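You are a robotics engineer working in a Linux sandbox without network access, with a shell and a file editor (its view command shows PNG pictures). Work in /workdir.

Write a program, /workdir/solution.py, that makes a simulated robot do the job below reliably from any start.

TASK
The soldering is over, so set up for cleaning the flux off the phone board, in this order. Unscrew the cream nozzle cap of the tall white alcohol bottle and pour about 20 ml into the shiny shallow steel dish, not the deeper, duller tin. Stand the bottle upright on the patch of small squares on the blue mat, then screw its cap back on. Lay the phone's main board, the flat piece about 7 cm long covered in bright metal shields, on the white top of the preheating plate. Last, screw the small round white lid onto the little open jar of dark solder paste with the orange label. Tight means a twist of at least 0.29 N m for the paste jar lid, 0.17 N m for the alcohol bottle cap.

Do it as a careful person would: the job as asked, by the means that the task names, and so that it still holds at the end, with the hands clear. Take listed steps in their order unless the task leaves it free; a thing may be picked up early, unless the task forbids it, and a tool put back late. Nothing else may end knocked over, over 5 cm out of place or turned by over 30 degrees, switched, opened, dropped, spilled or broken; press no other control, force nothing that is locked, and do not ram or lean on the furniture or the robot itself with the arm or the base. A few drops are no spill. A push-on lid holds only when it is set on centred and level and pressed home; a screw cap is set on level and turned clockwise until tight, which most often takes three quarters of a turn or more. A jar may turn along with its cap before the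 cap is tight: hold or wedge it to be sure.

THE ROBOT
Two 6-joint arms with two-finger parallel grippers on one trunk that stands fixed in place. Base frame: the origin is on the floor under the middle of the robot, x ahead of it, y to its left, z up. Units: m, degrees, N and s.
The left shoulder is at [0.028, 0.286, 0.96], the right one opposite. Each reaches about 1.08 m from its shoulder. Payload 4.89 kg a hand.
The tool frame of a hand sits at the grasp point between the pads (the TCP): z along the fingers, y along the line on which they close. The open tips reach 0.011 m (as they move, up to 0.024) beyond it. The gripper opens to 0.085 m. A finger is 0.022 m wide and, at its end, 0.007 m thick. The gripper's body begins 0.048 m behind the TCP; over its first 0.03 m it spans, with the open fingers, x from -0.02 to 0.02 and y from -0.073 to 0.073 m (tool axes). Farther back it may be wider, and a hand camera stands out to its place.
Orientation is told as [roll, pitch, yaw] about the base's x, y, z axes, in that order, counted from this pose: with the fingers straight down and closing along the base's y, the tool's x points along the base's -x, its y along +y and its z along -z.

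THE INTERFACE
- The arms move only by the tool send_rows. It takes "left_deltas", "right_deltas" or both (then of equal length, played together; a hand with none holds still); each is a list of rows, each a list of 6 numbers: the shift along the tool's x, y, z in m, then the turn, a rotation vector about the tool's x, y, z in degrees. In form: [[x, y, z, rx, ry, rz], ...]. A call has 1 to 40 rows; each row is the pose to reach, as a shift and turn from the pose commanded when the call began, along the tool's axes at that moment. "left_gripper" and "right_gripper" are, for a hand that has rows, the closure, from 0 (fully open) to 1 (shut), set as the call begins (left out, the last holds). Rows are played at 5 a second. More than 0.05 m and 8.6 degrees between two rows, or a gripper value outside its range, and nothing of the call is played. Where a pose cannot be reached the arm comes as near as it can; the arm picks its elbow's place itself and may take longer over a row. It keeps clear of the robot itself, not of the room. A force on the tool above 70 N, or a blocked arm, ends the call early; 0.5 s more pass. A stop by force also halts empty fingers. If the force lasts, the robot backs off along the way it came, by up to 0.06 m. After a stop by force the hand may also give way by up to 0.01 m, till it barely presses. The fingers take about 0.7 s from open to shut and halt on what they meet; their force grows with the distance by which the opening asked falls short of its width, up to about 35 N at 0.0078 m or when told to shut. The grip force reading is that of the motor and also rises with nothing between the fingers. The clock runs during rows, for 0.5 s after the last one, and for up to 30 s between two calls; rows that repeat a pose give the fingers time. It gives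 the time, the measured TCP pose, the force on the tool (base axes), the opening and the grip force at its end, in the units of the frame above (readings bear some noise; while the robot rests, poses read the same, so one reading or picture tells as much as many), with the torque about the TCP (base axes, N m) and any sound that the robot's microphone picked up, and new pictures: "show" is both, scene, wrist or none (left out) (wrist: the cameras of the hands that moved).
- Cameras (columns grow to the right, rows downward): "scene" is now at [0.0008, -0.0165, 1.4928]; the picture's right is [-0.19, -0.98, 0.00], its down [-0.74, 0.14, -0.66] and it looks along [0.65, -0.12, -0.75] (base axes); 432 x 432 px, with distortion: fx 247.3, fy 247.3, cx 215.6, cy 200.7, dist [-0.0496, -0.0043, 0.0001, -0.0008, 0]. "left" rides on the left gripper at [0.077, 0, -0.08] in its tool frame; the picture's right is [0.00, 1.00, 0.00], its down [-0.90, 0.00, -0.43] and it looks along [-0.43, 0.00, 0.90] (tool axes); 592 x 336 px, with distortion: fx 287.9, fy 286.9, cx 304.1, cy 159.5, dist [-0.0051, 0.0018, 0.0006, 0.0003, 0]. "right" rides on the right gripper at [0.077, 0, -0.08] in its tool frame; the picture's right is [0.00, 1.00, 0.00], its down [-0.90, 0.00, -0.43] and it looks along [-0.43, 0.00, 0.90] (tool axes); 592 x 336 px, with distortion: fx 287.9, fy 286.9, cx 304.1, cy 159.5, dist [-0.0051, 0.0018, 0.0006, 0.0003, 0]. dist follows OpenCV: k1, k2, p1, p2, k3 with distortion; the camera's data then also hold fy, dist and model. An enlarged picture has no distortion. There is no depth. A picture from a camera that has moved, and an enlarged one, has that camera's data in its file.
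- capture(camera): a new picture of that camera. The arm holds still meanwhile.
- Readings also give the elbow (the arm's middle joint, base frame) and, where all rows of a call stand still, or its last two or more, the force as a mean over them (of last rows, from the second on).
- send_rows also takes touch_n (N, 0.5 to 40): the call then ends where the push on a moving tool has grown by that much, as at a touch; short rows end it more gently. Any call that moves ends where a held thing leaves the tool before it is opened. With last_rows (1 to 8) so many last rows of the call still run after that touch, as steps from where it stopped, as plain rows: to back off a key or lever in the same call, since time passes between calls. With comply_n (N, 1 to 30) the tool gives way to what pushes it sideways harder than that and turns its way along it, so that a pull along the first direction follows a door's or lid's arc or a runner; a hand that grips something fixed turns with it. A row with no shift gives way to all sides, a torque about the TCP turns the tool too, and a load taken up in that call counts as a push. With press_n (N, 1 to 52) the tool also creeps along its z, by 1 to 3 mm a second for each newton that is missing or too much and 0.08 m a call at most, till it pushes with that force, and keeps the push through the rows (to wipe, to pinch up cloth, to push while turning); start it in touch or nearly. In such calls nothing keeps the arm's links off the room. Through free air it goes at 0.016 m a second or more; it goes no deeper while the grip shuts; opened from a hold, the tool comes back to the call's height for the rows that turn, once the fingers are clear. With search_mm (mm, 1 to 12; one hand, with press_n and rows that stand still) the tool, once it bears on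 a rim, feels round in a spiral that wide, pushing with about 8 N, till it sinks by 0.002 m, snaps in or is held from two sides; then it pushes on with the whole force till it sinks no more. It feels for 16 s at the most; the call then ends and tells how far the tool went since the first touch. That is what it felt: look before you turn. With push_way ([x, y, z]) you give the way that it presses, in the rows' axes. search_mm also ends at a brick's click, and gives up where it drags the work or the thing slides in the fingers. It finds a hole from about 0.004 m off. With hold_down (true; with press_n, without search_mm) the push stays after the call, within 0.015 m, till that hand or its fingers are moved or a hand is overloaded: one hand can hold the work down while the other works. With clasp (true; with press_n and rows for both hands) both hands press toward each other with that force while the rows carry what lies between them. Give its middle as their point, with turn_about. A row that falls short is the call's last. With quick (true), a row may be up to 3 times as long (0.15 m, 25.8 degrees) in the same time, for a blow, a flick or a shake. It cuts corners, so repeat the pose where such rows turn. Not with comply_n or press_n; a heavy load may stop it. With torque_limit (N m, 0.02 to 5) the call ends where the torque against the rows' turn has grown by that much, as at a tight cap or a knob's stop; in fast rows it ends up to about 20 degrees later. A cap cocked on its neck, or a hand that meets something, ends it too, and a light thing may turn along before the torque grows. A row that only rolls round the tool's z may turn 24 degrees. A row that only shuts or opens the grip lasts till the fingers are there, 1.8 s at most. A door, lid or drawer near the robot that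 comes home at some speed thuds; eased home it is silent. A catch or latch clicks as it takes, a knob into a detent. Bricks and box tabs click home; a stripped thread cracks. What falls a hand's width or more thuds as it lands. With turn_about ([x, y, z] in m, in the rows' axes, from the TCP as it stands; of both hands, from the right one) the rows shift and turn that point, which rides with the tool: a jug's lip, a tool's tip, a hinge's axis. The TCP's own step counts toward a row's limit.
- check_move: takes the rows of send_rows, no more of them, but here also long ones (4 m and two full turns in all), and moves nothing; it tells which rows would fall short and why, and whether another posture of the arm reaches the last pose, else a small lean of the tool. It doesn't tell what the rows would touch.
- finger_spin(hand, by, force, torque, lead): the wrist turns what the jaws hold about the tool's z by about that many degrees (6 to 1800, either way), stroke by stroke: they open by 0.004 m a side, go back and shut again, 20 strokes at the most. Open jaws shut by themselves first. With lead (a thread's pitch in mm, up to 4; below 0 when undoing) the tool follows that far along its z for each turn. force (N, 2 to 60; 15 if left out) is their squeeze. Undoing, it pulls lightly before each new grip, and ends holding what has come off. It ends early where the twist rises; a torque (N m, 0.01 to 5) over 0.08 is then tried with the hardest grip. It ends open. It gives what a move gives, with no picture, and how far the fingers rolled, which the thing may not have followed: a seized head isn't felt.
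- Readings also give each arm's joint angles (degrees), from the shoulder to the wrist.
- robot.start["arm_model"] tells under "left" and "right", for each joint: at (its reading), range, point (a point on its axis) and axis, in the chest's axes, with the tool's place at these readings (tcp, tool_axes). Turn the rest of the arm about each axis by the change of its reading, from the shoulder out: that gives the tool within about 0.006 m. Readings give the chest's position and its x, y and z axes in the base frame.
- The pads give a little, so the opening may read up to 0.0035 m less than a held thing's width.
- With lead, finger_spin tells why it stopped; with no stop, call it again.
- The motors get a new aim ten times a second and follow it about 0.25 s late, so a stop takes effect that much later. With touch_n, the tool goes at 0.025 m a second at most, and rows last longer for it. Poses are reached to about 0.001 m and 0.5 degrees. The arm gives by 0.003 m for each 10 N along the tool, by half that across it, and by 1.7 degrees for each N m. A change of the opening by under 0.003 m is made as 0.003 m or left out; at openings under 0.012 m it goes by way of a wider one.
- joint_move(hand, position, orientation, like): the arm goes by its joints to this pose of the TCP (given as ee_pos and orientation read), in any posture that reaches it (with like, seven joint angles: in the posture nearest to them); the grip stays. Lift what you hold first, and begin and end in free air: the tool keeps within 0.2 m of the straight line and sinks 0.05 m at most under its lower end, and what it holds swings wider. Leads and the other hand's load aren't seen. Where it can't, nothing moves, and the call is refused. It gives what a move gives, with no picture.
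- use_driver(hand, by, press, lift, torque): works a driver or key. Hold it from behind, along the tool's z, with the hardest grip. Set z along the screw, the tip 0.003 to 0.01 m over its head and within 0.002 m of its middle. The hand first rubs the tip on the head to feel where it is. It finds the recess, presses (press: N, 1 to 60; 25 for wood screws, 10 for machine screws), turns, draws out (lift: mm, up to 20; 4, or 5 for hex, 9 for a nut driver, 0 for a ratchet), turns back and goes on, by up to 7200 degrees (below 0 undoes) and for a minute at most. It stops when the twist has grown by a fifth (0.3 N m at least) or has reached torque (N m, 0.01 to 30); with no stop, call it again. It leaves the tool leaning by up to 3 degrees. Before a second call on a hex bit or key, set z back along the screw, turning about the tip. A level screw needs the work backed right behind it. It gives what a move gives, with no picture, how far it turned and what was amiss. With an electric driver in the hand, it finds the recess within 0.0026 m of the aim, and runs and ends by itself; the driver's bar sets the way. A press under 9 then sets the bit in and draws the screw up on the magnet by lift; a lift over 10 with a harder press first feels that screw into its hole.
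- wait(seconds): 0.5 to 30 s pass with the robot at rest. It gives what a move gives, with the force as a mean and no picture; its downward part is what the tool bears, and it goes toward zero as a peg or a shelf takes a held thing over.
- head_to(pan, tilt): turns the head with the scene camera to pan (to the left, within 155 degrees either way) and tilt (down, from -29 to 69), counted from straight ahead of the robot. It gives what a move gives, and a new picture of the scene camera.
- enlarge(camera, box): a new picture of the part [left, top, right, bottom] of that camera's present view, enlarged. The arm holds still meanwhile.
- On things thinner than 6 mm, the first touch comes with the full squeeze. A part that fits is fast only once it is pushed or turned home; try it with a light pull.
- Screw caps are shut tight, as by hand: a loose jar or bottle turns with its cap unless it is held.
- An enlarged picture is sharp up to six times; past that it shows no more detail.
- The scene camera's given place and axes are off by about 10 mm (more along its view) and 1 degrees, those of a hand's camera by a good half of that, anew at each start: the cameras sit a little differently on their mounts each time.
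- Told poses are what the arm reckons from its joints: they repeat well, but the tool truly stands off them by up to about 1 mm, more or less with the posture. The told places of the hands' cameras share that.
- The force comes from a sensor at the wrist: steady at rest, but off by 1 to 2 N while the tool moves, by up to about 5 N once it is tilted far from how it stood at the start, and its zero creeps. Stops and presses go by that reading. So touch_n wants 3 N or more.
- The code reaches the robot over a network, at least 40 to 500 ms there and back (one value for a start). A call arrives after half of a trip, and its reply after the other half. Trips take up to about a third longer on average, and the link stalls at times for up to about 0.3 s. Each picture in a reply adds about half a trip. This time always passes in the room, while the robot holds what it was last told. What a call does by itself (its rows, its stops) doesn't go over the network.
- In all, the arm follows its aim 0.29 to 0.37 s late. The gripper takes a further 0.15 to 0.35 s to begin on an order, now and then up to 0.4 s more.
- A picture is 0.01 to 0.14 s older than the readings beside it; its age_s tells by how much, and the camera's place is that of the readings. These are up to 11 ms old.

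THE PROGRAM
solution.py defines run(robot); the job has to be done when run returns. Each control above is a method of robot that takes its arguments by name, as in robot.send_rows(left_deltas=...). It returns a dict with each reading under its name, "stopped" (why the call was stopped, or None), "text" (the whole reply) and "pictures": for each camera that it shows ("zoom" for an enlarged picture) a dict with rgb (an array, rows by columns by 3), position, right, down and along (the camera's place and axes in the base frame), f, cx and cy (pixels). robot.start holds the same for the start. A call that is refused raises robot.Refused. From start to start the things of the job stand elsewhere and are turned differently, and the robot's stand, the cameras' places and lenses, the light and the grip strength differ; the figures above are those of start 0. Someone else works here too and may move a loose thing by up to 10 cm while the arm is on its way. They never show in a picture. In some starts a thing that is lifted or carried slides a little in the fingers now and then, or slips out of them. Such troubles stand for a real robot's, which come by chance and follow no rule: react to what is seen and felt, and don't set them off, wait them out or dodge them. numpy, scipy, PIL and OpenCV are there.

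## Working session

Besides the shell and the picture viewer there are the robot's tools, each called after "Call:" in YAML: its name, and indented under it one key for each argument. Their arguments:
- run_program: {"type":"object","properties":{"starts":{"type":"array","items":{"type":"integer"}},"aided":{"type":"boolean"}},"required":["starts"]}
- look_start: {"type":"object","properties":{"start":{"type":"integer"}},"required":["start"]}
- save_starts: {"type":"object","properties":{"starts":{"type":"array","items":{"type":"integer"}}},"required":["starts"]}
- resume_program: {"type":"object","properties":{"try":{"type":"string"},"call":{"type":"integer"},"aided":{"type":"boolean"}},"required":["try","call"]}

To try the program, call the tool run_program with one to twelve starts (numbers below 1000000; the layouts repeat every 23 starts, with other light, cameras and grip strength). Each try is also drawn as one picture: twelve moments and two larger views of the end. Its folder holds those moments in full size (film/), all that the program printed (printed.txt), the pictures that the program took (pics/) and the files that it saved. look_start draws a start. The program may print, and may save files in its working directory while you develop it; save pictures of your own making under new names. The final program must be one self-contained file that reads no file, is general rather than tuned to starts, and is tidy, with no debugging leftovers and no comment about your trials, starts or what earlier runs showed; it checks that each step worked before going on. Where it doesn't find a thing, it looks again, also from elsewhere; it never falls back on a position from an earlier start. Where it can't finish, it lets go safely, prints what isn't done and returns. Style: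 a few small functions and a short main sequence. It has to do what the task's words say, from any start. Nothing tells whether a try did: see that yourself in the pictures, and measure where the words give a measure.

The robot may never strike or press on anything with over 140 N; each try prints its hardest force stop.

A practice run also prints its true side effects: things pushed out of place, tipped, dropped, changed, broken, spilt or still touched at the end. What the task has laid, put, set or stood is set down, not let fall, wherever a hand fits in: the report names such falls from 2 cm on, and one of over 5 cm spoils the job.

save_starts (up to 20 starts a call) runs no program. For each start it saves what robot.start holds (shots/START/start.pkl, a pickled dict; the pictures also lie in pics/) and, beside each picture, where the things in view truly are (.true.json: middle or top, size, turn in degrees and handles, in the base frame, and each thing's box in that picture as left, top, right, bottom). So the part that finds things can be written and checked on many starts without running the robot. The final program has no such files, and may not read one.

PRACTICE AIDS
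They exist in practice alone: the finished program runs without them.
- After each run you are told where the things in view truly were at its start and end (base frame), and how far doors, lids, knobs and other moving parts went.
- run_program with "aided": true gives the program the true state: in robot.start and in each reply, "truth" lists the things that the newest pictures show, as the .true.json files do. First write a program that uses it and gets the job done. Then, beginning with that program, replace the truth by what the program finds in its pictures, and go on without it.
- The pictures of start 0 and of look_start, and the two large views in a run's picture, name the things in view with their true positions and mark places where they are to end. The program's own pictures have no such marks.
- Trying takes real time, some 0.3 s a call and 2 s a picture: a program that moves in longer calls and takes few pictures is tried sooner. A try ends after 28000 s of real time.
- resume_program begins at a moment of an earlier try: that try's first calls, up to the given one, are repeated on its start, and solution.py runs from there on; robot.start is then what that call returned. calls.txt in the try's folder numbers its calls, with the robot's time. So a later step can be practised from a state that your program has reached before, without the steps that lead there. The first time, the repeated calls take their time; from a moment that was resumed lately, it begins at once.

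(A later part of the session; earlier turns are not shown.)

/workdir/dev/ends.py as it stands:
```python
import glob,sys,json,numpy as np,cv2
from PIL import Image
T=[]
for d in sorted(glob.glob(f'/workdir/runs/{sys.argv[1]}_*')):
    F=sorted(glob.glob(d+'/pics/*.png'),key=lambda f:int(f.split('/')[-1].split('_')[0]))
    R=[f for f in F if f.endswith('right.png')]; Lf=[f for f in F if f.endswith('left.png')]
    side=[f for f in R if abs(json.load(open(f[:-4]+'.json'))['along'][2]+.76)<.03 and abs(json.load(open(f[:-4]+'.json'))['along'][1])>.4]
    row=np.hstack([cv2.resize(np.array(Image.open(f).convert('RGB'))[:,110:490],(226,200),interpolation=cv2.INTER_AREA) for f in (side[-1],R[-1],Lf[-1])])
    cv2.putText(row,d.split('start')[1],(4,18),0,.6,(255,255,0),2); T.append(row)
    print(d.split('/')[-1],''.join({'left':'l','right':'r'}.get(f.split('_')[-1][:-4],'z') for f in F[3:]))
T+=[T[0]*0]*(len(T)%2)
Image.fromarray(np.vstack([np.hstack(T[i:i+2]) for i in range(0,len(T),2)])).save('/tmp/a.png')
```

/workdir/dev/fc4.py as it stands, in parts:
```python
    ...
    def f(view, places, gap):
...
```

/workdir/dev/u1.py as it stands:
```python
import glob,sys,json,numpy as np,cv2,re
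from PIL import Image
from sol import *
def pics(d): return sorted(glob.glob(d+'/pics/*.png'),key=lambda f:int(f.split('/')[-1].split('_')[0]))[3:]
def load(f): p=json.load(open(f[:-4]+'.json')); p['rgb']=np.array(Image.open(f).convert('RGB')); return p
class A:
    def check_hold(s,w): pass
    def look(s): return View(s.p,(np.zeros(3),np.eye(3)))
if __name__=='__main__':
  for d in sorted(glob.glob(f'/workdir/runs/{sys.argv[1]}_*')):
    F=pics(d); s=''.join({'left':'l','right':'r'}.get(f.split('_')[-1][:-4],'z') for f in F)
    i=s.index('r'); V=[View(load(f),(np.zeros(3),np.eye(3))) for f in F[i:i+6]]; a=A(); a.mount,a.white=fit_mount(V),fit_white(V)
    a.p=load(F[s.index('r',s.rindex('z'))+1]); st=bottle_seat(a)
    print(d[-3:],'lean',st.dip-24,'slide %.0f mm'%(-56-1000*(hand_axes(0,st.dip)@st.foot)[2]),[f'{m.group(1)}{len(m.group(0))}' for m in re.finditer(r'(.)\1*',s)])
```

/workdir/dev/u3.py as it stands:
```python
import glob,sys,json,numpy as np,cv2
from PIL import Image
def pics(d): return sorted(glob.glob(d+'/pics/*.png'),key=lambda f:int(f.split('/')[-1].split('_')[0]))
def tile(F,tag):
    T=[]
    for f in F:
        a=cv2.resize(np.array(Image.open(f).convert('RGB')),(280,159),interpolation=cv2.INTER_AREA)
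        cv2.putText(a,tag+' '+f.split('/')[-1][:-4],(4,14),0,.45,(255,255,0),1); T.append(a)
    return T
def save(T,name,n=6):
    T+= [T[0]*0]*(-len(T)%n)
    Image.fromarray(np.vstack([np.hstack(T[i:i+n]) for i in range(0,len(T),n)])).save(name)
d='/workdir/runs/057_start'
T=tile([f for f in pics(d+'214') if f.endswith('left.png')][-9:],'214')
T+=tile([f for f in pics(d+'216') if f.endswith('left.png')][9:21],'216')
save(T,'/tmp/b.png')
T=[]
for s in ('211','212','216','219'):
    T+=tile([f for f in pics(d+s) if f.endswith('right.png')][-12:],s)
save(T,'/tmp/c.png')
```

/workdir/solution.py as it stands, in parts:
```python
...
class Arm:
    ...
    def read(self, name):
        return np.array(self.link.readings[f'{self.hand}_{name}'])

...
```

```bash
cd /workdir/dev; python ends.py 062 >/dev/null; python u1.py 062; cmp sol_062.py ../solution.py && echo same; cat > u4.py <<'E'
exec(open('u3.py').read().split("d='/workdir")[0])
d='/workdir/runs/062_start'
T=tile([f for f in pics(d+'239') if f.endswith('left.png')][9:],'239')
save(T,'/tmp/c.png',6)
E
python u4.py
```

```text
232 lean 0 slide 1 mm ['l6', 'r9', 'l3', 'r3', 'l2', 'z18', 'l3', 'r14', 'l8']
233 lean 0 slide -1 mm ['l6', 'r9', 'l3', 'r3', 'l2', 'z17', 'l3', 'r14', 'l8']
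234 lean 4 slide 3 mm ['l6', 'r9', 'l3', 'r3', 'l2', 'z20', 'l3', 'r17', 'l8']
235 lean 0 slide 0 mm ['l6', 'r9', 'l3', 'r3', 'l2', 'z18', 'l3', 'r17', 'l8']
236 lean 0 slide 1 mm ['l6', 'r9', 'l3', 'r3', 'l2', 'z17', 'l3', 'r14', 'l8']
237 lean 0 slide -1 mm ['l6', 'r9', 'l3', 'r3', 'l2', 'z20', 'l3', 'r14', 'l8']
238 lean 0 slide 1 mm ['l6', 'r9', 'l3', 'r3', 'l2', 'z17', 'l3', 'r14', 'l8']
239 lean 0 slide -1 mm ['l6', 'r9', 'l3', 'r3', 'l2', 'z18', 'l3', 'r17', 'l22']
240 lean 0 slide 0 mm ['l6', 'r9', 'l3', 'r3', 'l2', 'z17', 'l3', 'r14', 'l8']
241 lean 0 slide 0 mm ['l6', 'r9', 'l3', 'r3', 'l2', 'z18', 'l3', 'r14', 'l8']
242 lean 4 slide 2 mm ['l6', 'r9', 'l3', 'r3', 'l2', 'z19', 'l3', 'r17', 'l8']
243 lean 4 slide 1 mm ['l6', 'r9', 'l3', 'r3', 'l2', 'z18', 'l3', 'r17', 'l8']
same
```

View /tmp/a.png

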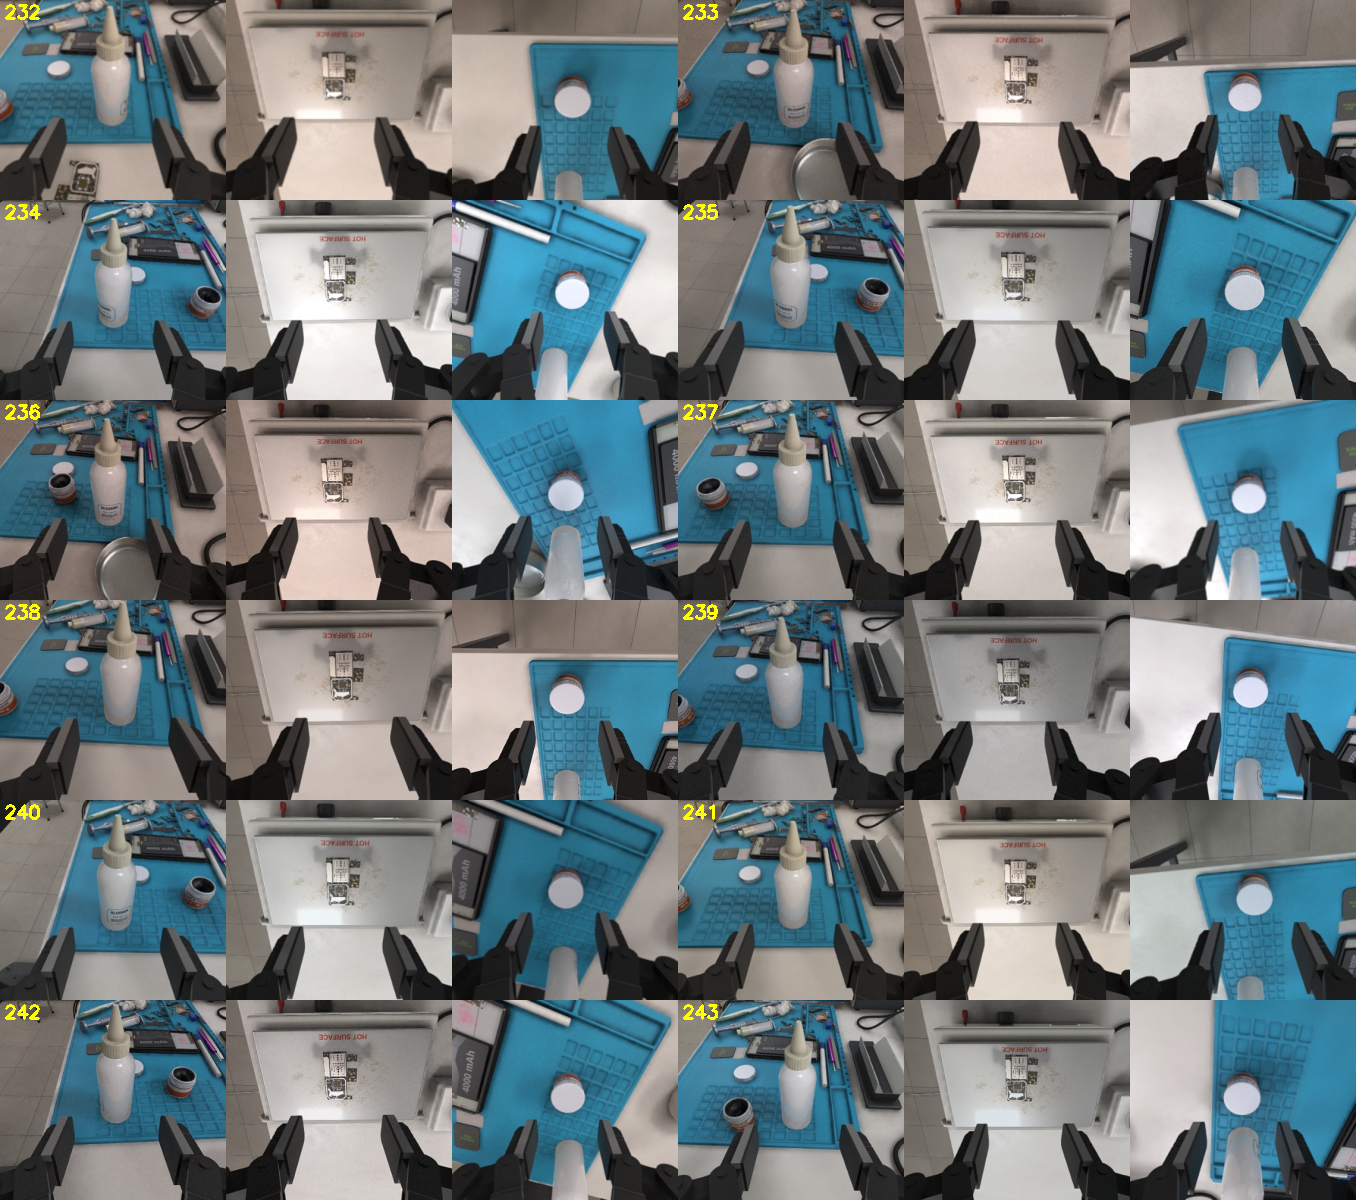

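View /tmp/c.png

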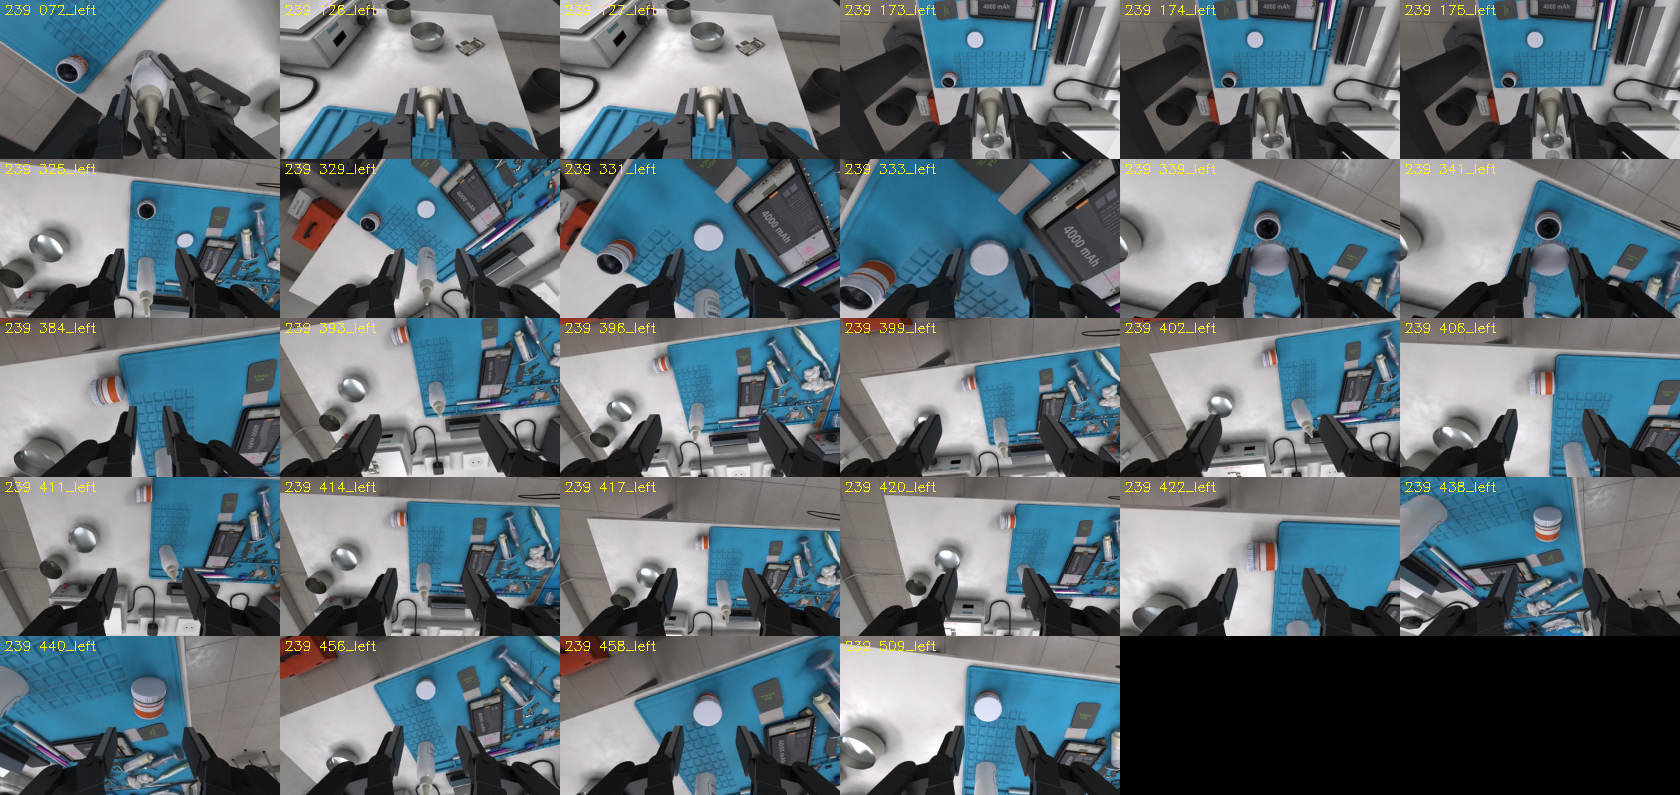

